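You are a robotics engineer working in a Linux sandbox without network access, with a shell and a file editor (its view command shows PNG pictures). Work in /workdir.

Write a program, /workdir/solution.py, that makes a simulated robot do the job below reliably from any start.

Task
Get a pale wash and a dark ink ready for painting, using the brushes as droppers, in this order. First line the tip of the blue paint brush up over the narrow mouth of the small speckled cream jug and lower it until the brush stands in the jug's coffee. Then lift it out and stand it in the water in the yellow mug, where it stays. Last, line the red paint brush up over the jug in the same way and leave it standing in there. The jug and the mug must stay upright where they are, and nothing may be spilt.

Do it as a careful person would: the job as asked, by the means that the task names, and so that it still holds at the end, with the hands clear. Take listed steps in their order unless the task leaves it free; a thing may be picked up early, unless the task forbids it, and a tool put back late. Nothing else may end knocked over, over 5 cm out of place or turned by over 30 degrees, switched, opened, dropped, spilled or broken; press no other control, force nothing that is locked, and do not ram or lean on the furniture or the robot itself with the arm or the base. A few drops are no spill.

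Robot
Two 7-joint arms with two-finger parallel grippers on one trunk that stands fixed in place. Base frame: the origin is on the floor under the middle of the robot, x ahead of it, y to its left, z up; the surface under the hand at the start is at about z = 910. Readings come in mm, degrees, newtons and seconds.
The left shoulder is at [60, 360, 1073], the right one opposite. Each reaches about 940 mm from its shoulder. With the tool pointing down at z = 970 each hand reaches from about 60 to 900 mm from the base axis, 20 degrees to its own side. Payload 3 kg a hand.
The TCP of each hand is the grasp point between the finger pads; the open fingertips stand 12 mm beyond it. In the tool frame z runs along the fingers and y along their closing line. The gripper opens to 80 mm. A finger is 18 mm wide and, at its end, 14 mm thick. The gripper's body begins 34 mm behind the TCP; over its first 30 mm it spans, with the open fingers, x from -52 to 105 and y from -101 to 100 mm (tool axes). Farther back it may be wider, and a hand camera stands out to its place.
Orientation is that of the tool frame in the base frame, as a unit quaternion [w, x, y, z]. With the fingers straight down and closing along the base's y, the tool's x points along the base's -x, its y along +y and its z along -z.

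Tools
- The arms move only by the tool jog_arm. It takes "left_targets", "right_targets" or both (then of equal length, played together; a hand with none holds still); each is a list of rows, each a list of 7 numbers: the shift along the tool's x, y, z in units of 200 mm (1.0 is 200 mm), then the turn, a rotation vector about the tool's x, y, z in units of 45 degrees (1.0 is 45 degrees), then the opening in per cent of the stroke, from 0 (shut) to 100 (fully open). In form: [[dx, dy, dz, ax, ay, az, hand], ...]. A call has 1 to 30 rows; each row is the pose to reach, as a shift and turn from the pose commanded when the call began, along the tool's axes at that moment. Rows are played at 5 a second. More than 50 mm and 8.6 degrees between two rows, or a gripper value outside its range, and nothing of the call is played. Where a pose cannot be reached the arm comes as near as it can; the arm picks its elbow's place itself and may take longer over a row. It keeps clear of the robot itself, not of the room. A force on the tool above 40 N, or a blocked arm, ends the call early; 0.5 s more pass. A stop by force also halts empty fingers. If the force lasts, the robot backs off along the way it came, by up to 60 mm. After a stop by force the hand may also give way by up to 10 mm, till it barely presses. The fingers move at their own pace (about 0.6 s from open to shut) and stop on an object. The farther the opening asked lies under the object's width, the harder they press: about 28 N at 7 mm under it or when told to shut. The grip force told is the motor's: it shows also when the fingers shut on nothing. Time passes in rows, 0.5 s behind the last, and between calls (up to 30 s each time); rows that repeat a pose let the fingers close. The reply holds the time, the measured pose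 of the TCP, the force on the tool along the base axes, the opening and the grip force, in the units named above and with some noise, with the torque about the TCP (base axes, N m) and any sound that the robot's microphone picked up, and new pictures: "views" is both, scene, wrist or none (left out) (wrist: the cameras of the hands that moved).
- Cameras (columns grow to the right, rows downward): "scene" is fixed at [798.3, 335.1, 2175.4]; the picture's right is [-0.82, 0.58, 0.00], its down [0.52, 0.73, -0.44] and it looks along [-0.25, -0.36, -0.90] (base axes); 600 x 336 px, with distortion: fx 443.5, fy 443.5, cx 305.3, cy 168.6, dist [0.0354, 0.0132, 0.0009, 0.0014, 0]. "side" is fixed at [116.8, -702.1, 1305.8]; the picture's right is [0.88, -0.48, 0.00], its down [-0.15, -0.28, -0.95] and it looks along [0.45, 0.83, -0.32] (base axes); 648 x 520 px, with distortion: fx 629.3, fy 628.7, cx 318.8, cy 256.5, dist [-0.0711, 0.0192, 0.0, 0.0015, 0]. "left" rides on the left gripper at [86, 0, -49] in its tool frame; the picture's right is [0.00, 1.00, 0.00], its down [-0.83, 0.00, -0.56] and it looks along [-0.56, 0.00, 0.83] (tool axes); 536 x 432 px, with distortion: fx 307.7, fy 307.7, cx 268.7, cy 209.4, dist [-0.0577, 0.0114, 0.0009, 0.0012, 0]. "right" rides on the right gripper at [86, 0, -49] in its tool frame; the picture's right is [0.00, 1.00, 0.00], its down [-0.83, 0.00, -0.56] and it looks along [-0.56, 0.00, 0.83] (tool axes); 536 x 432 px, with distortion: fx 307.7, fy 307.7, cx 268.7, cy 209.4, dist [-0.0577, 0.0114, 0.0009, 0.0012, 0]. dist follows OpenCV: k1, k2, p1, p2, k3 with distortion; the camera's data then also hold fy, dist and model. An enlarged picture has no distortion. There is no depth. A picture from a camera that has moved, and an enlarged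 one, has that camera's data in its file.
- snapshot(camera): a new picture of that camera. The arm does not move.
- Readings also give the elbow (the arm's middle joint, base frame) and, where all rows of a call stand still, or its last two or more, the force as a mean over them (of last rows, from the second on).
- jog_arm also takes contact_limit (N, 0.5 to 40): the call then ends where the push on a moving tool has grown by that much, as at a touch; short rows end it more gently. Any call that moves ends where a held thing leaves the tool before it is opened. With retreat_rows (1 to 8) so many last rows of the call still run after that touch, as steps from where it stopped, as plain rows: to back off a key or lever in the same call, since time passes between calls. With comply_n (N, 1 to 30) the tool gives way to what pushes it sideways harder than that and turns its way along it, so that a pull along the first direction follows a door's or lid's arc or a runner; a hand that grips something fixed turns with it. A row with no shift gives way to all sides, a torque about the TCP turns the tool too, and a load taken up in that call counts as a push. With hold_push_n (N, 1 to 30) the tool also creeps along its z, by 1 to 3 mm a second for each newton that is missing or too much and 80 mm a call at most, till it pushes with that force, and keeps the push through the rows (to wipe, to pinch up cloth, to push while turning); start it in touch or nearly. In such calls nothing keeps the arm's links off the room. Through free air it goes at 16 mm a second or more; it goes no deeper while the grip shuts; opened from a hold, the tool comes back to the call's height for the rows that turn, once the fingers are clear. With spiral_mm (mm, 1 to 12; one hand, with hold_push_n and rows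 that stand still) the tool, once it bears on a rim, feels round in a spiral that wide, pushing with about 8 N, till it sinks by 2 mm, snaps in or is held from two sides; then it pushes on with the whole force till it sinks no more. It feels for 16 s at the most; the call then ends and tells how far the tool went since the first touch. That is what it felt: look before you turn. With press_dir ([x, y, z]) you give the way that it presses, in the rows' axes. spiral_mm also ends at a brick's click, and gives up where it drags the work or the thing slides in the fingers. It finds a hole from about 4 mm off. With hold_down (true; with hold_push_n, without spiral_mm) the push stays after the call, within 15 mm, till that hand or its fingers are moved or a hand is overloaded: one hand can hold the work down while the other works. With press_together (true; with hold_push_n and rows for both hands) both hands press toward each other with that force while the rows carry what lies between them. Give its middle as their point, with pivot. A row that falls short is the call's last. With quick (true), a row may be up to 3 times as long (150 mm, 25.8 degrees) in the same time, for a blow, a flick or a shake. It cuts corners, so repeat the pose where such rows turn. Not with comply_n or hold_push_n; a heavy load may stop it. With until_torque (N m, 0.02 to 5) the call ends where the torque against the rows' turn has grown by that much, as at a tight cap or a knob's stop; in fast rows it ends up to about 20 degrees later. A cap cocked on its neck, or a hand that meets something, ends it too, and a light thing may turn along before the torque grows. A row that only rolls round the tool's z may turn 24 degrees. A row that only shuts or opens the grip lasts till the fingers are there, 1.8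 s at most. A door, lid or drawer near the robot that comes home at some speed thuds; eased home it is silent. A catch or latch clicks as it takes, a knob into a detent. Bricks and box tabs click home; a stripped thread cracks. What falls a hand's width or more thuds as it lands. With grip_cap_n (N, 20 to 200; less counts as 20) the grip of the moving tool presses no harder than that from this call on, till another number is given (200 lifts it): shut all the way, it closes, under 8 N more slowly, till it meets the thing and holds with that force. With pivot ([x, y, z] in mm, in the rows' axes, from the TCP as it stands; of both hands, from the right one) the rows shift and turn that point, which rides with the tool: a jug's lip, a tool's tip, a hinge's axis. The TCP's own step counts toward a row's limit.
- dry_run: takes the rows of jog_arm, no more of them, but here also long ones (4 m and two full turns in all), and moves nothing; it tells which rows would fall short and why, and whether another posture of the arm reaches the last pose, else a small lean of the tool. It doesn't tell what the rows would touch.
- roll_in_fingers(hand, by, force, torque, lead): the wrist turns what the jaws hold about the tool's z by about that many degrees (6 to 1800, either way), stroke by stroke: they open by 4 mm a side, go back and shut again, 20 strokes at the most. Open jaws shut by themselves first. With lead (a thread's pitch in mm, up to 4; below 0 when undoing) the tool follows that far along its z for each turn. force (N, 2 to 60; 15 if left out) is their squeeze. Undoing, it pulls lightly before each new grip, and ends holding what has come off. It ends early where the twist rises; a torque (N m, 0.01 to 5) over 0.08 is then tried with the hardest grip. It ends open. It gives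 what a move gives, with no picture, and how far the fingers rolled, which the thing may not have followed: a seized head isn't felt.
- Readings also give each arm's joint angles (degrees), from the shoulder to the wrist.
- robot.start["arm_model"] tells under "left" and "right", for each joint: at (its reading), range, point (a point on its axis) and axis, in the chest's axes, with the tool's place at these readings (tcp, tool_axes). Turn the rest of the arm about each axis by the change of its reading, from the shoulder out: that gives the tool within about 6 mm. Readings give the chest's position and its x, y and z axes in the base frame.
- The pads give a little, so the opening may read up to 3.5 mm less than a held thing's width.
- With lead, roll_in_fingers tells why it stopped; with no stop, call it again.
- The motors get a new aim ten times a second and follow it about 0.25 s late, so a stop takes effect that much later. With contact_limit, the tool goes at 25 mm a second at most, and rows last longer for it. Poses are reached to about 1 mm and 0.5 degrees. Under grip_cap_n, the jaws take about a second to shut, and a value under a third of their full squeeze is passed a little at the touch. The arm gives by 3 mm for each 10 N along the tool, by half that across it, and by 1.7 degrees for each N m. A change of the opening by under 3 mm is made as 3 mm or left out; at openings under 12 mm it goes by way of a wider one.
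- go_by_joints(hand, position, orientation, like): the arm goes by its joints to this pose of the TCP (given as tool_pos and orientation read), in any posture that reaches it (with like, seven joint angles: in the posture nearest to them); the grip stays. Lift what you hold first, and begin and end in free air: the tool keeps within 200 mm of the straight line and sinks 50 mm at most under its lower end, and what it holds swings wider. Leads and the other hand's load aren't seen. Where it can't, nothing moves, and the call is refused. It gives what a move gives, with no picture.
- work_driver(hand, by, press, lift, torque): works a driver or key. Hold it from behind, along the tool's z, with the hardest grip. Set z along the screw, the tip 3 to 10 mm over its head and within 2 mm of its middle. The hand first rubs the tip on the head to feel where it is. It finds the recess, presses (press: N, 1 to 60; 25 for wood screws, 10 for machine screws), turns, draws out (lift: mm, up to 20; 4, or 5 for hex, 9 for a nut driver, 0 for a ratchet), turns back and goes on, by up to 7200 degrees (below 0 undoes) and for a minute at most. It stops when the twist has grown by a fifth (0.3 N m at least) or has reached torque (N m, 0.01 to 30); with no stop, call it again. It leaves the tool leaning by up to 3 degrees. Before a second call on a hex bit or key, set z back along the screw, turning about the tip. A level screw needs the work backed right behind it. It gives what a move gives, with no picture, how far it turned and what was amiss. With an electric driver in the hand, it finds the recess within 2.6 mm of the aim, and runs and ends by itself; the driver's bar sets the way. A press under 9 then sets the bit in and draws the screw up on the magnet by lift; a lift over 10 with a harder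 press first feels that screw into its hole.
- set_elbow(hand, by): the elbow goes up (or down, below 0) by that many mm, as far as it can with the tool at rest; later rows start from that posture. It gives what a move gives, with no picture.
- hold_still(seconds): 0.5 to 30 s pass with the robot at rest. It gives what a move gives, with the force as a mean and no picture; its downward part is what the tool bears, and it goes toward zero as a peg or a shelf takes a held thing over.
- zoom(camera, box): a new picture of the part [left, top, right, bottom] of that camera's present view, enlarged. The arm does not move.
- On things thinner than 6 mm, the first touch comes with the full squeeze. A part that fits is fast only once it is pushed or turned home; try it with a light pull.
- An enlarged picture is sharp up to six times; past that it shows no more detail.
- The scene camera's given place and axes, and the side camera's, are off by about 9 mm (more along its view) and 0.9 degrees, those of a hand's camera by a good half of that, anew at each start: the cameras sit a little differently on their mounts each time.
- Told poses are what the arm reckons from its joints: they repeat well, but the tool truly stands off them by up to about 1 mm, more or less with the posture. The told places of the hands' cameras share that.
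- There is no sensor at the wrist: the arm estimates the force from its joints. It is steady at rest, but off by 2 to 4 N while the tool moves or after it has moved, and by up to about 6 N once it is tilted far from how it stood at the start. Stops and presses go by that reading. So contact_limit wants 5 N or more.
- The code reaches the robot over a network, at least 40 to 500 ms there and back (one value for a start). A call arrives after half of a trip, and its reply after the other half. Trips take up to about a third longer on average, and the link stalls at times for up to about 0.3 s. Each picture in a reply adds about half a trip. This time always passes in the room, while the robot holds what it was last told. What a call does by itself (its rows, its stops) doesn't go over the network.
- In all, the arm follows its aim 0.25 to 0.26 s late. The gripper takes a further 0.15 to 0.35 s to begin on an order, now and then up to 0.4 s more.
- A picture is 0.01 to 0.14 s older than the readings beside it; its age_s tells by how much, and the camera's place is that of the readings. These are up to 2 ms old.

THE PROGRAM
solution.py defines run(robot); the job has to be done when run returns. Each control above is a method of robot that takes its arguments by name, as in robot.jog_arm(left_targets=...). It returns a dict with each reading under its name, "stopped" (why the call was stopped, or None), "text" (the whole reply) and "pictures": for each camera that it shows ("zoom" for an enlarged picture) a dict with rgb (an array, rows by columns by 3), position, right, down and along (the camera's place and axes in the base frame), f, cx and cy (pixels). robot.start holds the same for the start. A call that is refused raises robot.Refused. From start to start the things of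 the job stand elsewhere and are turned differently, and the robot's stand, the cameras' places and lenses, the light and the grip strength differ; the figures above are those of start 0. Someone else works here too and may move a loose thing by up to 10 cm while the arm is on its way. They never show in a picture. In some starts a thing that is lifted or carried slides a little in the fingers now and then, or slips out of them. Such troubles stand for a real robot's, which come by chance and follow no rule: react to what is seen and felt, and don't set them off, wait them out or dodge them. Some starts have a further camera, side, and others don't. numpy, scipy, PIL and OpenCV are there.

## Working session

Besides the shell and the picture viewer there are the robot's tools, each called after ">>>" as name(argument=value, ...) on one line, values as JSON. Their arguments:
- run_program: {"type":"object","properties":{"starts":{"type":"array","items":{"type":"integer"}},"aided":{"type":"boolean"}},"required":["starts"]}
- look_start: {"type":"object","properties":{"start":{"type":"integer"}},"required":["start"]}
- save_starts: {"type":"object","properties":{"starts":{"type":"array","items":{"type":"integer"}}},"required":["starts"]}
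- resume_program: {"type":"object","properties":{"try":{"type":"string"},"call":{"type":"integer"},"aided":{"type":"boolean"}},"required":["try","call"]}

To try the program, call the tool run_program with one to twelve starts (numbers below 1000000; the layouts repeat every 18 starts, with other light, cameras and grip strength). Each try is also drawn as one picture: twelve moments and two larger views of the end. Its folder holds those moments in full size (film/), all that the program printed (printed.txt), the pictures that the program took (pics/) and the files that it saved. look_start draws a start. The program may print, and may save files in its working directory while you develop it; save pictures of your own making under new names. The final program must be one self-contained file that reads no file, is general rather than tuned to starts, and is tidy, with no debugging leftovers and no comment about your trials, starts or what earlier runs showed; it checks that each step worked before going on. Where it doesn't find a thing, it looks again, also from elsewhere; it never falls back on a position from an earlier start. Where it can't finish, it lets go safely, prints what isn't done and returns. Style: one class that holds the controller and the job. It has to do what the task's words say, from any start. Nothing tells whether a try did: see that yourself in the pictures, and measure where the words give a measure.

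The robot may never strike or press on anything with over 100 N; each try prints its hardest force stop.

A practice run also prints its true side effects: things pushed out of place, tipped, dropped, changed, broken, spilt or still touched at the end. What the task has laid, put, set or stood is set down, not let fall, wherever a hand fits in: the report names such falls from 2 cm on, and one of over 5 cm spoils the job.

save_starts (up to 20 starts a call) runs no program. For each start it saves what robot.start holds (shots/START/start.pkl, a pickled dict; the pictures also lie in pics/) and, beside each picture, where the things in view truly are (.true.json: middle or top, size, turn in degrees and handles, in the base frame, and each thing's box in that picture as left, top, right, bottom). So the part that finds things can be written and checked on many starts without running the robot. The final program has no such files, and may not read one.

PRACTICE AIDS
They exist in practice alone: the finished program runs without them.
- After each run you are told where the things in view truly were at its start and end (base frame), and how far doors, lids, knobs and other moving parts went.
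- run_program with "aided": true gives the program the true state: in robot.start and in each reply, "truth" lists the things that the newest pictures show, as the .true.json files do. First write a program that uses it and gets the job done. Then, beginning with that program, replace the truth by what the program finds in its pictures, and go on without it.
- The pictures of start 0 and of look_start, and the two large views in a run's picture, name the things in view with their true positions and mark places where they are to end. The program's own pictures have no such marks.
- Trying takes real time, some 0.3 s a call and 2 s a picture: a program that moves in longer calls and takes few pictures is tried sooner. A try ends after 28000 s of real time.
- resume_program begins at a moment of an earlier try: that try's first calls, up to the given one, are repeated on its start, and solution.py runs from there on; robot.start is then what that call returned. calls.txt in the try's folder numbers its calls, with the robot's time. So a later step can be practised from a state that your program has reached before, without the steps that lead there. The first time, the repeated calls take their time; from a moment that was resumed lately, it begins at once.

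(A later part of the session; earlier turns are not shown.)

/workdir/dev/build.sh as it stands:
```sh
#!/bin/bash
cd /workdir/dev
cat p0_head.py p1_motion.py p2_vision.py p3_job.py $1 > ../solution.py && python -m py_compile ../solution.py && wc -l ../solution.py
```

```bash
cd /workdir/dev && cat p3_job.py; cat dbg.py
```

```text
    # --------------------------------------------------------------- the survey

    def go_to_lookout(self, side, lookout, jitter=0.0):
        mirror = np.array([1, 1 if side == "left" else -1, 1])
        shifts = np.array(list(itertools.product((0, -50), (0, 50), (0, -50, 50))), float)
        places = lookout[0] + shifts + self.random.uniform(-jitter, jitter, 3)
        return self.aim(side, places * mirror, lookout[1] * mirror, np.linalg.norm(shifts, axis=1) / 40)

    def park(self, *sides):
        """Takes these hands, or else both, out of the way, to where their cameras overlook the counter."""
        away = [side for side in sides or OTHER if not np.allclose(self.joints(side), self.parked.get(side, 999), atol=1)]
        away.sort(key=lambda side: -self.pose(side)[0][2])
        for side in away * 2:
            if side in away and self.go_to_lookout(side, PARKING):
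                self.parked[side] = self.joints(side)
                away.remove(side)

    def survey(self, jitter=0.0):
        """Looks over the counter with the empty hands, and finds the vessels, the brushes and what else stands there."""
        empty = [OTHER[self.held.side]] if self.held else list(OTHER)
        self.park(*empty)
        views = [self.look(side) for side in OTHER]
        for side in empty:
            views += [self.look(side) for lookout in LOOKOUTS if self.go_to_lookout(side, lookout, jitter)]
            self.park(side)
        if not self.held:
            self.calibrate(views)
            self.map_counter(views)
        earlier, self.vessels, self.brushes = self.vessels, {}, {}
        for name, shape in VESSELS.items():
            centre = self.find_vessel(views, name, MAP_LOW, MAP_HIGH)
            if centre is None:
                print(f"The {name} is not to be seen.")
                continue
            if self.held and name in earlier and np.linalg.norm(centre - earlier[name].centre) > 9:
                self.clutter[np.linalg.norm(self.cells - earlier[name].centre[:2], axis=-1) < shape.reach + 6] = 0
            off_axis, height = np.linalg.norm(self.cells - centre[:2], axis=-1), shape.profile[-1, 0]
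            self.clutter[(off_axis < shape.reach + 6) & (self.clutter > height) & (self.clutter < height + 110)] = height
            mapped = (self.clutter[off_axis < shape.profile[:, 1].max()] > 20).mean() > 0.5
            self.vessels[name] = Record(centre=centre, mapped=mapped)
        for colour in {colour for colour, _ in STEPS} - {self.held and self.held.colour}:
            brush = self.find_lying(views, colour)
            if brush:
                near = np.linalg.norm(self.cells[..., None, :] - self.brush_points(brush)[:, :2], axis=-1).min(-1) < 18
                self.clutter[near & (self.clutter <= 30)] = 0
            for name in self.vessels:
                brush = brush or self.find_standing(views, colour, name)
            if brush:
                self.brushes[colour] = brush
            else:
                print(f"The {colour} brush is not to be seen.")
        self.update_field()

    def vessels_in_place(self, views, needed=None):
        """Tells whether the needed vessel shows where it was found, and no vessel shows elsewhere."""
        for name, vessel in self.vessels.items():
            centre, score, _ = self.best_centre(views, name, vessel.centre, 12, 1.0)
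            if score > 0.22 and np.linalg.norm(centre - vessel.centre) < 9:
                if name == needed:
                    vessel.centre = (vessel.centre + centre) / 2
            elif name == needed:
                return False
            else:
                centre = self.find_vessel(views, name, vessel.centre[:2] - 144, vessel.centre[:2] + 144)
                if centre is not None and 15 < np.linalg.norm(centre - vessel.centre) < 125:
                    return False
        return True

    def watch(self, side, name, postures):
        """Takes a hand's camera to where it sees a vessel, and the other hand at work there, from the side."""
        other, centre = OTHER[side], self.vessels[name].centre
        bearing, slope, distance = (grid.ravel() for grid in np.meshgrid(
            np.arange(0, 360, 12.0), np.radians([28, 36, 44]), [270.0, 340.0, 410.0]))
        ways = np.cos(slope)[:, None] * self.heading(bearing) + np.sin(slope)[:, None] * UP
        places = centre + 120 * UP + distance[:, None] * ways
        square = np.abs(ways @ self.pose(other)[1][:, 1])
        hidden = np.zeros(len(places))
        worker = self.balls(other, postures[[0, len(postures) // 2]]).reshape(-1, 4)
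        for height in (45, 100, 170):
            sight = np.linspace(centre + height * UP + 70 * ways, places, 14, axis=1)
            sight = np.concatenate([sight, np.full(sight.shape[:2] + (1,), 8.0)], -1)
            hidden += np.minimum(self.room_gap(sight), self.ball_gap(sight, worker)) < 0
        costs = 6 * (1 - square) + distance / 150 + 3 * hidden + self.random.uniform(0, 0.7, len(places))
        usable = square > 0.4
        return self.aim(side, places[usable], centre + 120 * UP, costs[usable], postures)

    # ------------------------------------------------------------------- plans

    def pose_for(self, hold, tip, axis, facing):
        """The tool's pose that puts a held brush's tip here and its shaft along this axis, the fingers facing this way."""
        axes = self.frame(axis, facing) @ self.frame(hold.axis, UP).T
        return tip - self.apply(axes, hold.tip), axes

    @staticmethod
    def fingertip_depth(down):
        """How far the fingertips reach beyond the TCP in this direction, given in the tool's axes."""
        return FINGERTIP * down[..., 2] + FINGER_HALF_WIDTH * np.abs(down[..., 0])

    def holds(self, pitches, reaches, lying):
        """The ways to hold a brush, as its tip and axis in the tool's frame."""
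        for sign, pitch, reach in itertools.product((1, -1), pitches, reaches):
            cos, sin = np.cos(np.radians(pitch)), np.sin(np.radians(pitch))
            axis, ahead = np.array([sign * cos, 0, -sin]), np.array([sign * sin, 0, cos])
            depth = self.fingertip_depth(ahead) + FINGER_CLEARANCE - BRUSH_RADIUS if lying else 2.0
            hold = Record(tip=depth * ahead - reach * axis, axis=axis, reach=reach,
                          cost=min(abs(reach - (115 if lying else 138)) / 22, 2) ** 2 + min(abs(pitch - 20) / 30, 2) ** 2)
            if self.ball_gap(np.c_[self.brush_points(hold), np.full(16, 3.0)], np.array(HAND_BALLS, float)) > 4:
                yield hold

    def grasps(self, side, brush, any_way):
        """The ways for a hand to take a brush: by its handle, or any way at all, also askew so that it turns as the pads close."""
        if brush.vessel:
            facings = self.heading(np.arange(0, 360, 20)) @ self.frame(brush.axis, [1, 0, 0]).T
            return [Record(hold=hold, facing=facing, cost=hold.cost)
                    for hold in self.holds(range(10, 51, 10), (130, 140, 150), False) for facing in facings]
        holds = (self.holds(range(-60, 61, 10), range(50, 161, 10), True) if any_way
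                 else self.holds(range(-10, 41, 10), range(100, 151, 10), True))
        nearer = self.unit(self.at_height(self.shoulder[side] - brush.tip, 0))
        grasps = []
        for hold, skew in itertools.product(holds, (0, 18, -18, 35, -35) if any_way else (0,)):
            pinch = brush.tip + hold.reach * brush.axis
            swept = pinch + (self.brush_points(brush) - pinch) @ self.turn(2, np.radians(np.linspace(0, -skew, 4)))
            if not skew or self.room_gap(np.c_[swept.reshape(-1, 3), np.full(64, BRUSH_RADIUS)]) > 8:
                grasps += [Record(hold=hold, skew=skew, slant=slant * nearer, cost=hold.cost + abs(skew) / 10 + slant / 60)
                           for slant in (0, 60)]
        return grasps

    def grasp_motion(self, grasp, brush):
        """The poses on the way in to a brush, and those that lift it."""
        if brush.vessel is None:
            axis = self.turn(2, np.radians(grasp.skew)) @ brush.axis
            place, axes = self.pose_for(grasp.hold, brush.tip + grasp.hold.reach * (brush.axis - axis), axis, -UP)
            way_in = [(place + shift, axes) for shift in ((SAFE_HEIGHT + 25) * UP + grasp.slant, 14 * UP, 0)]
            return Record(way_in=way_in, way_out=way_in[1::-1], grasp=grasp, cost=grasp.cost)
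        place, axes = self.pose_for(grasp.hold, brush.tip, brush.axis, grasp.facing)
        way_in = [(place + shift, axes) for shift in (50 * UP - 65 * axes[:, 2], -65 * axes[:, 2], 0)]
        facing = Rotation.align_vectors([UP], [brush.axis])[0].apply(grasp.facing)
        way_out = [self.pose_for(grasp.hold, self.vessels[brush.vessel].centre + height * UP, UP, facing)
                   for height in (32, SAFE_HEIGHT + 28)]
        return Record(way_in=way_in, way_out=way_out, grasp=grasp, cost=grasp.cost)

    def stand_motion(self, hold, name, facing):
        """The poses that line a brush up, dip it, lower it and lean it on the rim, and those that leave it there."""
        shape, centre = VESSELS[name], self.vessels[name].centre
        rim = shape.profile[-1, 0]
        way_in = [self.pose_for(hold, centre + height * UP, UP, facing)
                  for height in (SAFE_HEIGHT + 28, rim + 9, rim - 15, shape.floor + 10)]
        leaning = (shape.bore_height - shape.floor) * UP + (shape.bore - BRUSH_RADIUS - 4) * facing
        place, axes = self.pose_for(hold, centre + (shape.floor + 1.5) * UP, leaning, facing)
        behind = place - 65 * self.unit(axes[:, 2] - max(axes[2, 2], 0) * UP)
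        return Record(way_in=way_in + [(place, axes)], way_out=[(behind, axes), (behind + 50 * UP, axes)], facing=facing, cost=0)

    def lay_motion(self, spot, slope):
        """The poses that lay the held brush on the counter, and those that leave it there."""
        place, axes = self.pose_for(self.held, spot.tip, np.cos(slope) * spot.axis + np.sin(slope) * UP, -UP)
        place[2] = max(place[2] + 1, COUNTER_Z + self.fingertip_depth(-axes[2]) + FINGER_CLEARANCE)
        way_in = [(place + height * UP, axes) for height in (SAFE_HEIGHT + 25, 14, 0)]
        return Record(way_in=way_in, way_out=way_in[:1], spot=spot, cost=spot.cost)

    def clear_path(self, side, joints, poses, least_gap):
        """The postures on straight lines through these poses, or None if they can't be had with this gap."""
        path = self.follow(side, joints, poses)
        return path if path is not None and self.work_gap(side, path, BRUSH_OPENING).min() >= least_gap else None

    def plans(self, side, start, motions, least_gap):
        """Yields those of these motions that this arm can make, the cheapest first, with the postures passed."""
        places, axes = (np.reshape([motion.way_in[-1][k] for motion in motions], shape)
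                        for k, shape in enumerate([(-1, 3), (-1, 3, 3)]))
        costs = np.array([motion.cost for motion in motions])
        other = self.balls(OTHER[side], self.joints(OTHER[side]))
        failed, done = [], set()
        for index, joints, cost in self.ranked(side, start, places, axes, costs, least_gap, BRUSH_OPENING):
            if index in done or any(index == earlier and np.abs(joints - posture).max() < 25 for earlier, posture in failed):
                continue
            motion = motions[index]
            inward = self.clear_path(side, joints, motion.way_in[-2::-1], least_gap)
            outward = None if inward is None else self.clear_path(side, joints, motion.way_out, least_gap)
            if outward is None:
                failed.append((index, joints))
                if len(failed) > 25 + len(motions) // 10:
                    return
                continue
            done.add(index)
            postures = np.concatenate([inward[::-1], outward])
            crowding = max(120 - self.ball_gap(self.balls(side, postures), other).min(), 0)
            yield Record(**vars(motion), side=side, postures=postures,
                         total=cost + self.strain(side, postures).max() + crowding / 40)

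    def plan_stand(self, side, start, hold, name, least_gap):
        """The best way to stand a brush that is held like this in a vessel, or None."""
        motions = [self.stand_motion(hold, name, facing) for facing in self.heading(np.arange(0, 360, 15))]
        return next(self.plans(side, start, motions, least_gap), None)

    def plan_grasp(self, brush, name, least_gap):
        """The best grasp from which a brush can be stood in this vessel (with none named: lifted at all), or None."""
        choices = []
        for side in OTHER:
            motions = [self.grasp_motion(grasp, brush) for grasp in self.grasps(side, brush, any_way=name is None)]
            hopeless, wanted = set(), len(choices) + 3
            for plan in self.plans(side, self.joints(side), motions, least_gap):
                hold = plan.grasp.hold
                if id(hold) in hopeless:
                    continue
                sequel = self.plan_stand(side, plan.postures[-1], hold, name, least_gap) if name else plan
                if sequel:
                    choices.append((plan.total + sequel.total + self.random.uniform(0, 0.5), plan))
                else:
                    hopeless.add(id(hold))
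                if len(choices) == wanted:
                    break
        return min(choices, key=lambda choice: choice[0], default=(0, None))[1]

    def plan_lay(self, name, least_gap):
        """The best way to lay the held brush on a bare, roomy spot, from which it can be taken to this vessel (if any)."""
        side = self.held.side
        room = ndimage.distance_transform_edt(self.bare & (self.field[..., 0] > 0), sampling=MAP_CELL)
        middles = self.at_height(self.cells[::6, ::6].reshape(-1, 2), COUNTER_Z + BRUSH_RADIUS)
        spots = []
        for way in self.heading(np.arange(0, 360, 30)):
            points = middles + np.linspace(-0.5, 0.5, 7)[:, None, None] * BRUSH_LENGTH * way
            gaps = ndimage.map_coordinates(room, ((points[..., :2] - MAP_LOW) / MAP_CELL).T, order=1).min(1)
            costs = np.abs(middles[:, 0] - 640) / 60 - np.minimum(gaps, 130) / 15
            spots += [Record(tip=points[0, k], axis=way, vessel=None, cost=costs[k])
                      for k in np.argsort(costs)[:4] if gaps[k] > 30]
        for slope in np.radians([0] if name else [0, 15, 30]):
            for plan in self.plans(side, self.joints(side), [self.lay_motion(spot, slope) for spot in spots], least_gap):
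                if name is None or self.plan_grasp(plan.spot, name, least_gap):
                    return plan
        return None

    @staticmethod
    def roomiest(planner):
        """The plan made with the widest gap that allows one."""
        return next(filter(None, map(planner, PLAN_GAPS)), None)

    # ----------------------------------------------------------------- the job

    def holding(self):
        """Tells whether a brush is between the fingers, and forgets one that has slipped out."""
        if self.held and self.call("hold_still", seconds=0.5)[self.held.side + "_gripper_width"] < BRUSH_WIDTHS[0]:
            print(f"The {self.held.colour} brush has slipped out of the fingers.")
            self.grip(self.held.side, BRUSH_OPENING)
            self.held = None
        return self.held is not None

    def sight(self, side, colour):
        """The brush as the cameras show it now, or None if it or a vessel is no longer where it was."""
        brush = self.brushes[colour]
        views = [self.look(side), self.look(OTHER[side])]
        if not self.vessels_in_place(views, brush.vessel):
            return None
        if brush.vessel is None:
            return brush if self.still_lies(views, colour) else None
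        seen = self.find_standing(views, colour, brush.vessel)
        return seen if seen and np.linalg.norm(self.brush_points(seen) - self.brush_points(brush), axis=1)[8:].max() < 15 else None

    def take(self, colour, name):
        """Takes a brush up from the counter or out of a vessel. Tells whether it is in the hand."""
        brush = self.brushes[colour]
        self.update_field(without=colour)
        plan = (self.roomiest(lambda gap: self.plan_grasp(brush, name, gap))
                or self.roomiest(lambda gap: self.plan_grasp(brush, None, gap)))
        self.update_field()
        if plan is None:
            print(f"No hand can get at the {colour} brush.")
            return False
        side = plan.side
        self.grip(side, BRUSH_OPENING)
        if not self.travel(side, plan.postures[0]):
            return False
        if brush.vessel:
            self.watch(OTHER[side], brush.vessel, plan.postures)
        for stage, speed in ((1, 25), (2, 25 if brush.vessel else 10)):
            brush = self.sight(side, colour)
            if brush is None:
                print(f"The {colour} brush or a vessel is not where it was.")
                break
            motion = self.grasp_motion(plan.grasp, brush)
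            if not self.slide(side, [motion.way_in[stage]], speed, contact_limit=8):
                print(f"The hand met something on its way to the {colour} brush.")
                break
        else:
            if BRUSH_WIDTHS[0] < self.grip(side, 0) < BRUSH_WIDTHS[1]:
                self.held = Record(side=side, colour=colour, tip=plan.grasp.hold.tip, axis=plan.grasp.hold.axis)
                self.set_down.pop(colour, None)
                del self.brushes[colour]
                self.update_field()
                if not self.slide(side, motion.way_out, speed=60):
                    self.slide(side, motion.way_out[-1:], speed=60)
                return self.holding()
            print(f"The fingers missed the {colour} brush.")
            self.grip(side, BRUSH_OPENING)
        self.slide(side, plan.way_in[stage - 1::-1])
        return False

    def line_up(self, name, facing, stage):
        """Brings the held brush to a stage of its way into a vessel, and corrects it by what the other camera sees."""
        side = self.held.side
        for _ in range(5):
            motion = self.stand_motion(self.held, name, facing)
            if (self.clear_path(side, self.joints(side), motion.way_in[stage:] + motion.way_out, 0.0) is None
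                    or not self.slide(side, [motion.way_in[stage]], speed=25, contact_limit=7)):
                return False
            view = self.look(OTHER[side])
            if not (self.holding() and self.vessels_in_place([view], name) and self.find_held(view)):
                return False
            distance, angle = self.apart(self.pose(side), self.stand_motion(self.held, name, facing).way_in[stage])
            if distance < 4 and angle < 2.5:
                return True
        return False

    def stand(self, name):
        """Stands the held brush in a vessel and lets go. Tells whether it is seen to stand there."""
        side, colour = self.held.side, self.held.colour
        self.park(OTHER[side])
        plan = self.roomiest(lambda gap: self.plan_stand(side, self.joints(side), self.held, name, gap))
        if plan is None:
            print(f"Laying the {colour} brush down to take it anew.")
            self.lay_down(name)
            return False
        if not (self.travel(side, plan.postures[0]) and self.watch(OTHER[side], name, plan.postures)):
            return False
        top = self.pose(side)[0][2]
        lined_up = all(self.line_up(name, plan.facing, stage) for stage in range(3))
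        motion = lined_up and self.stand_motion(self.held, name, plan.facing)
        if not (motion and self.slide(side, motion.way_in[3:4], speed=25, contact_limit=6)):
            print(f"The {colour} brush could not be lined up with the {name}.")
            place, axes = self.pose(side)
            self.slide(side, [(self.at_height(place, max(place[2], top + 15)), axes)], speed=60)
            return False
        self.slide(side, motion.way_in[4:], speed=20, contact_limit=6)
        self.held, self.set_down[colour] = None, name
        self.grip(side, BRUSH_OPENING)
        self.slide(side, motion.way_out, speed=60)
        brush = self.find_standing([self.look(side), self.look(OTHER[side])], colour, name)
        leaning = Record(tip=self.vessels[name].centre, axis=self.unit(3 * UP + plan.facing), vessel=None)
        self.brushes[colour] = brush or leaning
        self.update_field()
        return brush is not None

    def lay_down(self, name=None):
        """Lays the held brush on a free part of the counter, if possible so that it can be taken to this vessel."""
        side = self.held.side
        plan = name and self.roomiest(lambda gap: self.plan_lay(name, gap)) or self.roomiest(lambda gap: self.plan_lay(None, gap))
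        if plan and self.travel(side, plan.postures[0]):
            if self.slide(side, plan.way_in[1:2], speed=25, contact_limit=8):
                self.slide(side, plan.way_in[2:], speed=10, contact_limit=7)
            self.held = None
            self.grip(side, BRUSH_OPENING)
            self.slide(side, plan.way_out)

    def stands(self, colour, name):
        """Tells whether a brush was set down in this vessel and was last seen standing there."""
        return self.set_down.get(colour) == name and colour in self.brushes and self.brushes[colour].vessel == name

    def do_step(self, colour, name):
        """Stands a brush in a vessel, looking round afresh after each mishap. Tells whether it is done."""
        for attempt in range(ATTEMPTS):
            if attempt:
                self.holding()
                self.survey(jitter=40.0)
            if self.stands(colour, name):
                return True
            if len(self.vessels) == len(VESSELS) and (self.holding() or colour in self.brushes):
                if not self.held:
                    self.park()
                if (self.held or self.take(colour, name)) and self.stand(name):
                    return True
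        return False

    def run(self):
        self.survey()
        steps = list(STEPS)
        while steps and self.do_step(*steps[0]):
            print("The {} brush stands in the {}.".format(*steps.pop(0)))
        if not steps:
            self.survey()
            steps = [step for step in dict(STEPS).items() if not self.do_step(*step)]
        for _ in range(3):
            if self.holding():
                self.lay_down()
        self.park()
        for colour, name in steps:
            print(f"Not done: standing the {colour} brush in the {name}.")


def run(robot):
    BrushJob(robot).run()


import pickle,time
np.set_printoptions(precision=1,suppress=True,linewidth=200)
_L=open('dbg.txt','w',buffering=1);_print=print;_P=[]
def print(*a):
    _print(*a);_L.write('## '+' '.join(map(str,a))+'\n')
def _fmt(x):
    if isinstance(x,Record):
        d={k:v for k,v in vars(x).items() if k in('tip','centre','side','vessel','total','facing','mapped')}
        if hasattr(x,'axis'): d['axis']=(100*np.asarray(x.axis))
        if hasattr(x,'grasp'): h=x.grasp.hold;d['skew']=getattr(x.grasp,'skew',0);d['slant']=np.linalg.norm(getattr(x.grasp,'slant',0));d['hold']=str((int(np.sign(h.axis[0])),round(np.degrees(np.arcsin(-h.axis[2]))),round(-h.tip@h.axis)))
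        if hasattr(x,'postures'): d['q']=x.postures[0].round()
        return '{'+' '.join(f'{k}={_fmt(v)}' for k,v in d.items())+'}'
    if isinstance(x,dict): return ' '.join(f'{k}:{_fmt(v)}' for k,v in x.items())
    if isinstance(x,(float,np.floating)): return f'{x:.2f}'
    if isinstance(x,(list,tuple)): return f'[{len(x)}]'
    if isinstance(x,np.ndarray) and x.size>8: return '[..]'
    return '' if callable(x) else str(x)
def _wrap(name,extra=None):
    f=getattr(BrushJob,name)
    def g(self,*a,**k):
        r=f(self,*a,**k)
        _L.write(f"{self.readings['time_s']:.0f} {name}({' '.join(map(_fmt,a))}) -> {_fmt(r)} {extra(self,*a) if extra else ''}\n");return r
    setattr(BrushJob,name,g)
def _tr(self):
    out=''
    for t in self.readings.get('truth') or []:
        if isinstance(t,dict) and t.get('name') in('paint brush','small coffee jug','mug'): out+=f" T{t['centre']}" if t['name']=='paint brush' and t['centre'][2]>1020 else ''
    return out
def _held(self,*a):
    h=self.held;p,R=self.pose(h.side);return f"{_fmt(h)} tip {p+R@h.tip} mid {p+R@(h.tip+92.5*h.axis)}"+_tr(self)
_wrap('survey',lambda s,*a:_fmt(s.vessels)+' '+_fmt(s.brushes)+' '+_fmt(s.mount_error))
_wrap('slide',lambda s,side,poses,*a:f"at {s.pose(side)[0]} err {poses[-1][0]-s.pose(side)[0]} F {s.readings[side+'_force']} {s.readings['stopped'] or ''}")
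_wrap('find_held',_held)
_wrap('vessels_in_place',lambda s,*a:_fmt(s.vessels))
_wrap('watch',lambda s,side,*a:f"{s.pose(side)[0]}")
_wrap('travel',lambda s,*a:f"{s.readings['stopped'] or ''}")
for _n in('grip','still_lies','find_standing','take','stand','lay_down','line_up'): _wrap(_n)
_rm=BrushJob.roomiest
def _roomiest(planner):
    for g in PLAN_GAPS:
        p=planner(g)
        if p: _L.write(f'plan gap {g} {_fmt(p)}\n');return p
    _L.write('plan none\n')
BrushJob.roomiest=staticmethod(_roomiest)
_call=BrushJob.call
def _c(self,control,**k):
    try: r=_call(self,control,**k)
    except self.robot.Refused as e:
        _L.write(f'REFUSED {control} {e}\n');raise
    if control=='snapshot':
        _P.append((k['camera'],r['pictures'][k['camera']],{a:b for a,b in self.readings.items() if a not in('pictures',)},
                   pickle.loads(pickle.dumps((self.held,self.vessels,self.brushes,self.mount_error)))));_L.write(f"   pic {len(_P)-1} {k['camera']}\n")
    elif r.get('stopped'): _L.write(f"STOP {control} {r['stopped']}\n")
    if control!='snapshot':
        for line in r['text'].splitlines():
            if 'sound' in line.lower() or 'heard' in line.lower(): _L.write(f'SOUND {line}\n')
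    return r
BrushJob.call=_c
def run(robot):
    j=BrushJob(robot)
    try: j.run()
    finally:
        pickle.dump(({k:v for k,v in robot.start.items() if k!='pictures'},_P,j.clutter,j.bare),open('log.pkl','wb'))
```

```bash
cd /workdir/dev && ./build.sh dbg.py && cat lg.sh && ls ../runs | tail -12
```

```text
1200 ../solution.py
#!/bin/bash
# lg.sh run [pattern]
grep -v '   pic\|^[0-9]* travel.*True' /workdir/runs/$1/dbg.txt | grep -E "${2:-.}" | cut -c1-${3:-210}
006_start6
007_start5
008_start3
009_start3
010_start1
010_start10
010_start11
010_start12
010_start5
010_start7
010_start8
010_start9
```

>>> run_program(starts=[10,12,13,14,15,16,17], aided=true)

```text
start 10: the program ran to its end; ended at 363 s after 196 calls; force stops 0; side effects: none; picture: runs/011_start10/film.png
truly, at the start (base frame, mm): paint brush middle [771.0, 99.0, 913.0], turned 102.0 degrees; small coffee jug middle [634.0, -17.0, 950.0], turned 80.0 degrees; mug middle [587.0, 142.0, 957.0], turned -51.0 degrees; paint brush middle [533.0, -130.0, 913.0], turned 106.0 degrees; lid middle [980.0, -110.0, 999.0], turned -100.0 degrees; kettle switch middle [862.0, 62.0, 948.0], turned to 0.0 degrees (shut 0.0, open 14.0); kettle lid middle [936.0, 144.0, 1125.0], turned to -0.0 degrees (shut 0.0, open 82.0)
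truly, at the end (base frame, mm): paint brush middle [570.0, 177.0, 991.0], turned 104.0 degrees; small coffee jug middle [634.0, -17.0, 950.0], turned 80.0 degrees; mug middle [587.0, 142.0, 957.0], turned -51.0 degrees; paint brush middle [620.0, -12.0, 998.0], turned 123.0 degrees; kettle lid middle [936.0, 144.0, 1125.0], turned to -0.0 degrees (shut 0.0, open 82.0)
truly, parts that move: kettle switch turns from 0 (shut) to 14 (open) degrees: 0 at the start, 0 to 0 on the way, 0 at the end; kettle lid turns from 0 (shut) to 82 (open) degrees: -0 at the start, -0 to -0 on the way, -0 at the end; top sink unit drawer slides from 0 (shut) to 475 (open) mm: 0 at the start, 0 to 0 on the way, 0 at the end; desk fan vanes turns from 0 (shut) to 180 (open) degrees: 0 at the start, 0 to 0 on the way, 0 at the end; second sink unit drawer slides from 0 (shut) to 475 (open) mm: 0 at the start, 0 to 0 on the way, 0 at the end
The blue brush or a vessel is not where it was.
The fingers missed the blue brush.
The blue brush stands in the jug.
The blue brush stands in the mug.
The red brush stands in the jug.

start 12: the program ran to its end; ended at 261 s after 142 calls; force stops 0; side effects: none; picture: runs/011_start12/film.png
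truly, at the start (base frame, mm): paint brush middle [721.0, 103.0, 913.0], turned -88.0 degrees; small coffee jug middle [543.0, -4.0, 950.0], turned -72.0 degrees; mug middle [611.0, 253.0, 957.0], turned 20.0 degrees; paint brush middle [820.0, -154.0, 913.0], turned 97.0 degrees; kettle lid middle [936.0, 144.0, 1125.0], turned to -0.0 degrees (shut 0.0, open 82.0)
truly, at the end (base frame, mm): paint brush middle [581.0, 265.0, 992.0], turned 136.0 degrees; small coffee jug middle [543.0, -3.0, 950.0], turned -72.0 degrees; mug middle [611.0, 253.0, 957.0], turned 20.0 degrees; paint brush middle [520.0, 24.0, 1005.0], turned 149.0 degrees; kettle lid middle [936.0, 144.0, 1125.0], turned to -0.0 degrees (shut 0.0, open 82.0)
truly, parts that move: kettle lid turns from 0 (shut) to 82 (open) degrees: -0 at the start, -0 to -0 on the way, -0 at the end; kettle switch turns from 0 (shut) to 14 (open) degrees: 0 at the start, 0 to 0 on the way, 0 at the end; top sink unit drawer slides from 0 (shut) to 475 (open) mm: 0 at the start, 0 to 0 on the way, 0 at the end; second sink unit drawer slides from 0 (shut) to 475 (open) mm: 0 at the start, 0 to 0 on the way, 0 at the end; desk fan vanes turns from 0 (shut) to 180 (open) degrees: 0 at the start, 0 to 0 on the way, 0 at the end; tap spout turns from 0 (shut) to 60 (open) degrees: 0 at the start, 0 to 0 on the way, 0 at the end
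The blue brush stands in the jug.
The blue brush stands in the mug.
The red brush stands in the jug.

start 13: the program ran to its end; ended at 305 s after 144 calls; force stops 0; side effects: none; picture: runs/011_start13/film.png
truly, at the start (base frame, mm): paint brush middle [621.0, -128.0, 913.0], turned -147.0 degrees; small coffee jug middle [696.0, 64.0, 950.0], turned -92.0 degrees; mug middle [659.0, 177.0, 957.0], turned -2.0 degrees; paint brush middle [821.0, -201.0, 914.0], turned -98.0 degrees; kettle lid middle [886.0, 144.0, 1125.0], turned to -0.0 degrees (shut 0.0, open 82.0); kettle switch middle [812.0, 62.0, 948.0], turned to 0.0 degrees (shut 0.0, open 14.0); kettle middle [895.0, 117.0, 1024.0], turned -70.0 degrees; kettle base middle [884.0, 147.0, 921.0], turned -70.0 degrees
truly, at the end (base frame, mm): paint brush middle [636.0, 200.0, 992.0], turned 91.0 degrees; small coffee jug middle [696.0, 64.0, 950.0], turned -92.0 degrees; mug middle [659.0, 177.0, 957.0], turned -2.0 degrees; paint brush middle [696.0, 106.0, 996.0], turned 102.0 degrees; kettle lid middle [886.0, 144.0, 1125.0], turned to -0.0 degrees (shut 0.0, open 82.0); tap spout middle [920.0, -535.0, 1182.0], turned to 0.0 degrees (shut 0.0, open 60.0)
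truly, parts that move: kettle lid turns from 0 (shut) to 82 (open) degrees: -0 at the start, -0 to -0 on the way, -0 at the end; kettle switch turns from 0 (shut) to 14 (open) degrees: 0 at the start, 0 to 0 on the way, 0 at the end; tap spout turns from 0 (shut) to 60 (open) degrees: 0 at the start, 0 to 0 on the way, 0 at the end; top sink unit drawer slides from 0 (shut) to 475 (open) mm: 0 at the start, 0 to 0 on the way, 0 at the end; desk fan vanes turns from 0 (shut) to 180 (open) degrees: 0 at the start, 0 to 0 on the way, 0 at the end; tap lever turns from 0 (shut) to 40 (open) degrees: 0 at the start, 0 to 0 on the way, 0 at the end
The blue brush stands in the jug.
The blue brush stands in the mug.
The red brush stands in the jug.

start 14: the program ran to its end; ended at 351 s after 183 calls; force stops 0; side effects: none; picture: runs/011_start14/film.png
truly, at the start (base frame, mm): paint brush middle [445.0, -157.0, 913.0], turned -90.0 degrees; small coffee jug middle [556.0, 44.0, 950.0], turned -160.0 degrees; mug middle [518.0, 205.0, 957.0], turned -75.0 degrees; paint brush middle [562.0, -188.0, 913.0], turned -104.0 degrees; kettle lid middle [836.0, 144.0, 1125.0], turned to -0.0 degrees (shut 0.0, open 82.0); tap spout middle [870.0, -536.0, 1182.0], turned to 0.0 degrees (shut 0.0, open 60.0); lid middle [880.0, -110.0, 999.0], turned -100.0 degrees
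truly, at the end (base frame, mm): paint brush middle [492.0, 230.0, 992.0], turned 165.0 degrees; small coffee jug middle [556.0, 44.0, 950.0], turned -159.0 degrees; mug middle [518.0, 205.0, 957.0], turned -75.0 degrees; paint brush middle [555.0, 66.0, 998.0], turned 139.0 degrees; kettle lid middle [836.0, 144.0, 1125.0], turned to -0.0 degrees (shut 0.0, open 82.0); tap spout middle [870.0, -536.0, 1182.0], turned to 0.0 degrees (shut 0.0, open 60.0)
truly, parts that move: kettle lid turns from 0 (shut) to 82 (open) degrees: -0 at the start, -0 to -0 on the way, -0 at the end; tap spout turns from 0 (shut) to 60 (open) degrees: 0 at the start, 0 to 0 on the way, 0 at the end; kettle switch turns from 0 (shut) to 14 (open) degrees: 0 at the start, 0 to 0 on the way, 0 at the end; top sink unit drawer slides from 0 (shut) to 475 (open) mm: 0 at the start, 0 to 0 on the way, 0 at the end; second sink unit drawer slides from 0 (shut) to 475 (open) mm: 0 at the start, 0 to 0 on the way, 0 at the end; desk fan vanes turns from 0 (shut) to 180 (open) degrees: 0 at the start, 0 to 0 on the way, 0 at the end
The blue brush could not be lined up with the jug.
The blue brush stands in the jug.
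The blue brush or a vessel is not where it was.
The blue brush stands in the mug.
The red brush stands in the jug.

start 15: the program ran to its end; ended at 240 s after 131 calls; force stops 0; side effects: none; picture: runs/011_start15/film.png
truly, at the start (base frame, mm): paint brush middle [829.0, -77.0, 913.0], turned 158.0 degrees; small coffee jug middle [578.0, -11.0, 950.0], turned 20.0 degrees; mug middle [716.0, 129.0, 957.0], turned 48.0 degrees; paint brush middle [615.0, -155.0, 913.0], turned -116.0 degrees
truly, at the end (base frame, mm): paint brush middle [700.0, 138.0, 992.0], turned 110.0 degrees; small coffee jug middle [578.0, -11.0, 950.0], turned 20.0 degrees; mug middle [716.0, 129.0, 957.0], turned 48.0 degrees; paint brush middle [548.0, 0.0, 998.0], turned 136.0 degrees; kettle lid middle [936.0, 144.0, 1125.0], turned to -0.0 degrees (shut 0.0, open 82.0)
truly, parts that move: kettle lid turns from 0 (shut) to 82 (open) degrees: -0 at the start, -0 to -0 on the way, -0 at the end; kettle switch turns from 0 (shut) to 14 (open) degrees: 0 at the start, 0 to 0 on the way, 0 at the end; top sink unit drawer slides from 0 (shut) to 475 (open) mm: 0 at the start, 0 to 0 on the way, 0 at the end; second sink unit drawer slides from 0 (shut) to 475 (open) mm: 0 at the start, 0 to 0 on the way, 0 at the end; tap spout turns from 0 (shut) to 60 (open) degrees: 0 at the start, 0 to 0 on the way, 0 at the end; desk fan vanes turns from 0 (shut) to 180 (open) degrees: 0 at the start, 0 to 0 on the way, 0 at the end
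The blue brush stands in the jug.
The blue brush stands in the mug.
The red brush stands in the jug.

start 16: the program ran to its end; ended at 293 s after 170 calls; force stops 0; side effects: none; picture: runs/011_start16/film.png
truly, at the start (base frame, mm): paint brush middle [597.0, -202.0, 913.0], turned -159.0 degrees; small coffee jug middle [505.0, -96.0, 950.0], turned -55.0 degrees; mug middle [680.0, 0.0, 957.0], turned 33.0 degrees; paint brush middle [650.0, -299.0, 913.0], turned -17.0 degrees; kettle lid middle [886.0, 94.0, 1125.0], turned to -0.0 degrees (shut 0.0, open 82.0); tap spout middle [920.0, -585.0, 1182.0], turned to 0.0 degrees (shut 0.0, open 60.0); kettle switch middle [812.0, 12.0, 948.0], turned to 0.0 degrees (shut 0.0, open 14.0)
truly, at the end (base frame, mm): paint brush middle [682.0, -24.0, 992.0], turned -31.0 degrees; small coffee jug middle [505.0, -96.0, 950.0], turned -55.0 degrees; mug middle [680.0, 0.0, 957.0], turned 33.0 degrees; paint brush middle [475.0, -77.0, 998.0], turned 163.0 degrees; kettle lid middle [886.0, 94.0, 1125.0], turned to -0.0 degrees (shut 0.0, open 82.0)
truly, parts that move: kettle lid turns from 0 (shut) to 82 (open) degrees: -0 at the start, -0 to -0 on the way, -0 at the end; tap spout turns from 0 (shut) to 60 (open) degrees: 0 at the start, 0 to 0 on the way, 0 at the end; kettle switch turns from 0 (shut) to 14 (open) degrees: 0 at the start, 0 to 0 on the way, 0 at the end; top sink unit drawer slides from 0 (shut) to 475 (open) mm: 0 at the start, 0 to 0 on the way, 0 at the end; second sink unit drawer slides from 0 (shut) to 475 (open) mm: 0 at the start, 0 to 0 on the way, 0 at the end; desk fan vanes turns from 0 (shut) to 180 (open) degrees: 0 at the start, 0 to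 0 on the way, 0 at the end
The blue brush stands in the jug.
The blue brush or a vessel is not where it was.
The blue brush stands in the mug.
The red brush stands in the jug.

start 17: the program ran to its end; ended at 263 s after 133 calls; force stops 0; side effects: none; picture: runs/011_start17/film.png
truly, at the start (base frame, mm): paint brush middle [588.0, -170.0, 913.0], turned -121.0 degrees; small coffee jug middle [751.0, -52.0, 950.0], turned -178.0 degrees; mug middle [555.0, 191.0, 957.0], turned 37.0 degrees; paint brush middle [840.0, -251.0, 913.0], turned 0.0 degrees
truly, at the end (base frame, mm): paint brush middle [542.0, 202.0, 991.0], turned 91.0 degrees; small coffee jug middle [751.0, -52.0, 950.0], turned -178.0 degrees; mug middle [555.0, 191.0, 957.0], turned 37.0 degrees; paint brush middle [793.0, -51.0, 996.0], turned -5.0 degrees; kettle lid middle [936.0, 144.0, 1125.0], turned to -0.0 degrees (shut 0.0, open 82.0)
truly, parts that move: kettle lid turns from 0 (shut) to 82 (open) degrees: -0 at the start, -0 to -0 on the way, -0 at the end; kettle switch turns from 0 (shut) to 14 (open) degrees: 0 at the start, 0 to 0 on the way, 0 at the end; top sink unit drawer slides from 0 (shut) to 475 (open) mm: 0 at the start, 0 to 0 on the way, 0 at the end; tap spout turns from 0 (shut) to 60 (open) degrees: 0 at the start, 0 to 0 on the way, 0 at the end; tap lever turns from 0 (shut) to 40 (open) degrees: 0 at the start, 0 to 0 on the way, 0 at the end
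The blue brush stands in the jug.
The blue brush stands in the mug.
The red brush stands in the jug.
```

```bash
cd /workdir; for s in 10 12 13 14 15 16 17; do echo "== $s"; dev/lg.sh 011_start$s 'plan|REFUSED|STOP|SOUND|##' 170; done
```

```text
== 10
plan gap 10.0 {side=left total=5.25 skew=0 slant=0.00 hold=(1, 20, 150) q=[ 44.  36. -43.  82.  46.  69. -86.]}
## The blue brush or a vessel is not where it was.
plan none
plan gap 18.0 {side=left total=8.43 skew=18 slant=0.00 hold=(1, 20, 160) q=[ 47.  32. -43.  90.  43.  59. -69.]}
## The fingers missed the blue brush.
plan gap 10.0 {side=left total=5.79 skew=0 slant=0.00 hold=(-1, 30, 150) q=[ 50.  38. -52.  87.  63.  66.  92.]}
plan gap 18.0 {facing=[-0.5 -0.9  0. ] side=left total=2.36 q=[   8.   29.   15.   73.   52.   90. -104.]}
## The blue brush stands in the jug.
plan gap 18.0 {side=left total=2.03 skew=0 slant=0.00 hold=(1, 20, 140) q=[10. 17. 20. 94. 36. 60. 87.]}
plan gap 18.0 {facing=[-0.3  1.   0. ] side=left total=2.11 q=[ 35.  32.   6.  69. -51. 134. -51.]}
## The blue brush stands in the mug.
plan gap 4.0 {side=right total=2.44 skew=0 slant=0.00 hold=(-1, 10, 100) q=[ 40.  -1. -11. 123. -11.  61. -71.]}
plan gap 10.0 {facing=[-0.5  0.9  0. ] side=right total=2.27 q=[  -1.   32.   15.   84.   66.   99. -117.]}
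## The red brush stands in the jug.
== 12
plan gap 18.0 {side=right total=2.70 skew=0 slant=0.00 hold=(-1, 40, 120) q=[16. 39. 16. 74. 32. 54. 99.]}
plan gap 18.0 {facing=[-0.7  0.7  0. ] side=right total=2.19 q=[   3.   19.   23.   88.   39.   93. -114.]}
REFUSED go_by_joints it found no way there; nothing moved
## The blue brush stands in the jug.
plan gap 18.0 {side=left total=1.83 skew=0 slant=0.00 hold=(1, 30, 140) q=[ 21.  19.  -9.  93.  47. 105.  16.]}
plan gap 18.0 {facing=[-0.7  0.7  0. ] side=left total=2.56 q=[ 33.  41. -18.  51. -25. 140. -44.]}
## The blue brush stands in the mug.
plan gap 4.0 {side=right total=4.94 skew=0 slant=60.00 hold=(-1, 0, 110) q=[  8.  35.  13.  72.  -8.  74. -76.]}
plan gap 4.0 {facing=[-0.9  0.5  0. ] side=right total=2.18 q=[  -7.   47.   39.   73.   51.  116. -112.]}
## The red brush stands in the jug.
== 13
plan gap 18.0 {side=right total=1.84 skew=0 slant=0.00 hold=(1, 10, 120) q=[ 14.   2.   7. 122.   2.  46. -14.]}
plan gap 18.0 {facing=[0. 1. 0.] side=right total=2.32 q=[ 6. 29. 22. 88. 82. 59. 67.]}
## The blue brush stands in the jug.
plan gap 18.0 {side=left total=2.85 skew=0 slant=0.00 hold=(1, 20, 150) q=[ 29.  14.   6.  97. -48.  70. -59.]}
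plan gap 18.0 {facing=[0. 1. 0.] side=left total=1.62 q=[ 42.  30.  -8.  73. -56. 115. -64.]}
## The blue brush stands in the mug.
plan gap 18.0 {side=right total=2.26 skew=0 slant=0.00 hold=(1, 20, 110) q=[  3.  42.   5.  61.  17.  72. -81.]}
plan gap 18.0 {facing=[-0.3  1.   0. ] side=right total=2.23 q=[ 7. 38. 20. 71. 61. 73. 77.]}
REFUSED go_by_joints it found no way there; nothing moved
## The red brush stands in the jug.
== 14
plan gap 18.0 {side=left total=4.63 skew=0 slant=60.00 hold=(-1, 20, 110) q=[ 36.  21.  27.  93. -19.  86. -24.]}
plan gap 18.0 {facing=[-0.5 -0.9  0. ] side=left total=2.19 q=[  -6.   17.   19.   99.   59.   94. -119.]}
## The blue brush could not be lined up with the jug.
plan gap 18.0 {facing=[-0.5 -0.9  0. ] side=left total=1.72 q=[  -5.   17.   19.   99.   60.   94. -119.]}
## The blue brush stands in the jug.
plan gap 18.0 {side=left total=1.81 skew=0 slant=0.00 hold=(1, 20, 140) q=[-4. 14. 26. 96. 35. 82. 71.]}
## The blue brush or a vessel is not where it was.
plan gap 18.0 {side=left total=1.81 skew=0 slant=0.00 hold=(1, 30, 140) q=[ 13.  29.  14.  69.  20. 105.  71.]}
plan gap 18.0 {facing=[-1.   0.3  0. ] side=left total=1.96 q=[  3.  29.  18.  68.  -2. 144.   8.]}
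## The blue brush stands in the mug.
plan gap 18.0 {side=right total=2.20 skew=0 slant=0.00 hold=(1, 10, 110) q=[ -4.  -6.  19. 130.  14.  52. -68.]}
plan gap 18.0 {facing=[-0.7  0.7  0. ] side=right total=2.08 q=[-3. 39. 33. 77. 54. 99. 68.]}
## The red brush stands in the jug.
== 15
plan gap 18.0 {side=right total=1.97 skew=0 slant=0.00 hold=(1, 20, 120) q=[ 21.  42.   6.  64. -21.  62.  54.]}
plan gap 18.0 {facing=[-0.9  0.5  0. ] side=right total=1.54 q=[  3.  41.  23.  62.  44. 119.  64.]}
## The blue brush stands in the jug.
plan gap 18.0 {side=right total=1.41 skew=0 slant=0.00 hold=(1, 20, 140) q=[ 7. 20. 18. 87. 32. 94. 56.]}
plan gap 18.0 {facing=[-0.3  1.   0. ] side=right total=1.90 q=[ 3. 47. 39. 61. 44. 67. 88.]}
## The blue brush stands in the mug.
plan gap 18.0 {side=right total=2.14 skew=0 slant=0.00 hold=(1, 20, 110) q=[  6.   1.  10. 125.  21.  43. -61.]}
plan gap 18.0 {facing=[-0.7  0.7  0. ] side=right total=1.60 q=[ 11.  27.   5.  83.  58. 108.  60.]}
## The red brush stands in the jug.
== 16
plan gap 10.0 {side=left total=5.63 skew=0 slant=60.00 hold=(-1, 40, 140) q=[ 63.  25.  -6.  92. -43.  62. -80.]}
plan gap 18.0 {facing=[1. 0. 0.] side=left total=2.74 q=[ 56.  -4.  -3. 118. -58.  47.  88.]}
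REFUSED go_by_joints it found no way there; nothing moved
## The blue brush stands in the jug.
plan gap 18.0 {side=right total=1.97 skew=0 slant=0.00 hold=(1, 20, 140) q=[ -2.  27.   4.  97.  65. 113.  73.]}
## The blue brush or a vessel is not where it was.
plan gap 18.0 {side=right total=1.96 skew=0 slant=0.00 hold=(1, 30, 140) q=[ 21.   4.  27. 107. -41.  84. -91.]}
plan gap 18.0 {facing=[ 0.9 -0.5  0. ] side=right total=2.15 q=[ 40.  15.   1.  96. -66.  64. -80.]}
## The blue brush stands in the mug.
plan gap 18.0 {side=right total=2.11 skew=0 slant=0.00 hold=(-1, 20, 110) q=[ 36.  31. -43.  84.  24.  93.   7.]}
plan gap 18.0 {facing=[-1.   0.3  0. ] side=right total=2.21 q=[  17.   31.   -1.   75.   42.  134. -137.]}
## The red brush stands in the jug.
== 17
plan gap 18.0 {side=right total=1.97 skew=0 slant=0.00 hold=(1, 20, 110) q=[ 14.  -5.   2. 132.  21.  40. -58.]}
plan gap 18.0 {facing=[0.3 1.  0. ] side=right total=2.36 q=[ 7. 25.  8. 90. 78. 54. 74.]}
## The blue brush stands in the jug.
plan gap 18.0 {side=right total=2.56 skew=0 slant=0.00 hold=(-1, 40, 140) q=[ 13.  28.  15.  77.   0.  53. -37.]}
plan gap 18.0 {facing=[0. 1. 0.] side=right total=2.25 q=[ -0.  18.  49. 100.  36.  36. -70.]}
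## The blue brush stands in the mug.
plan gap 4.0 {side=right total=8.23 skew=0 slant=60.00 hold=(1, -10, 130) q=[   8.   36.   -1.   72.   -1.   62. -173.]}
plan gap 4.0 {facing=[ 1.  -0.3  0. ] side=right total=3.02 q=[  23.   22.   12.  101. -127.   66.  -46.]}
## The red brush stands in the jug.
```

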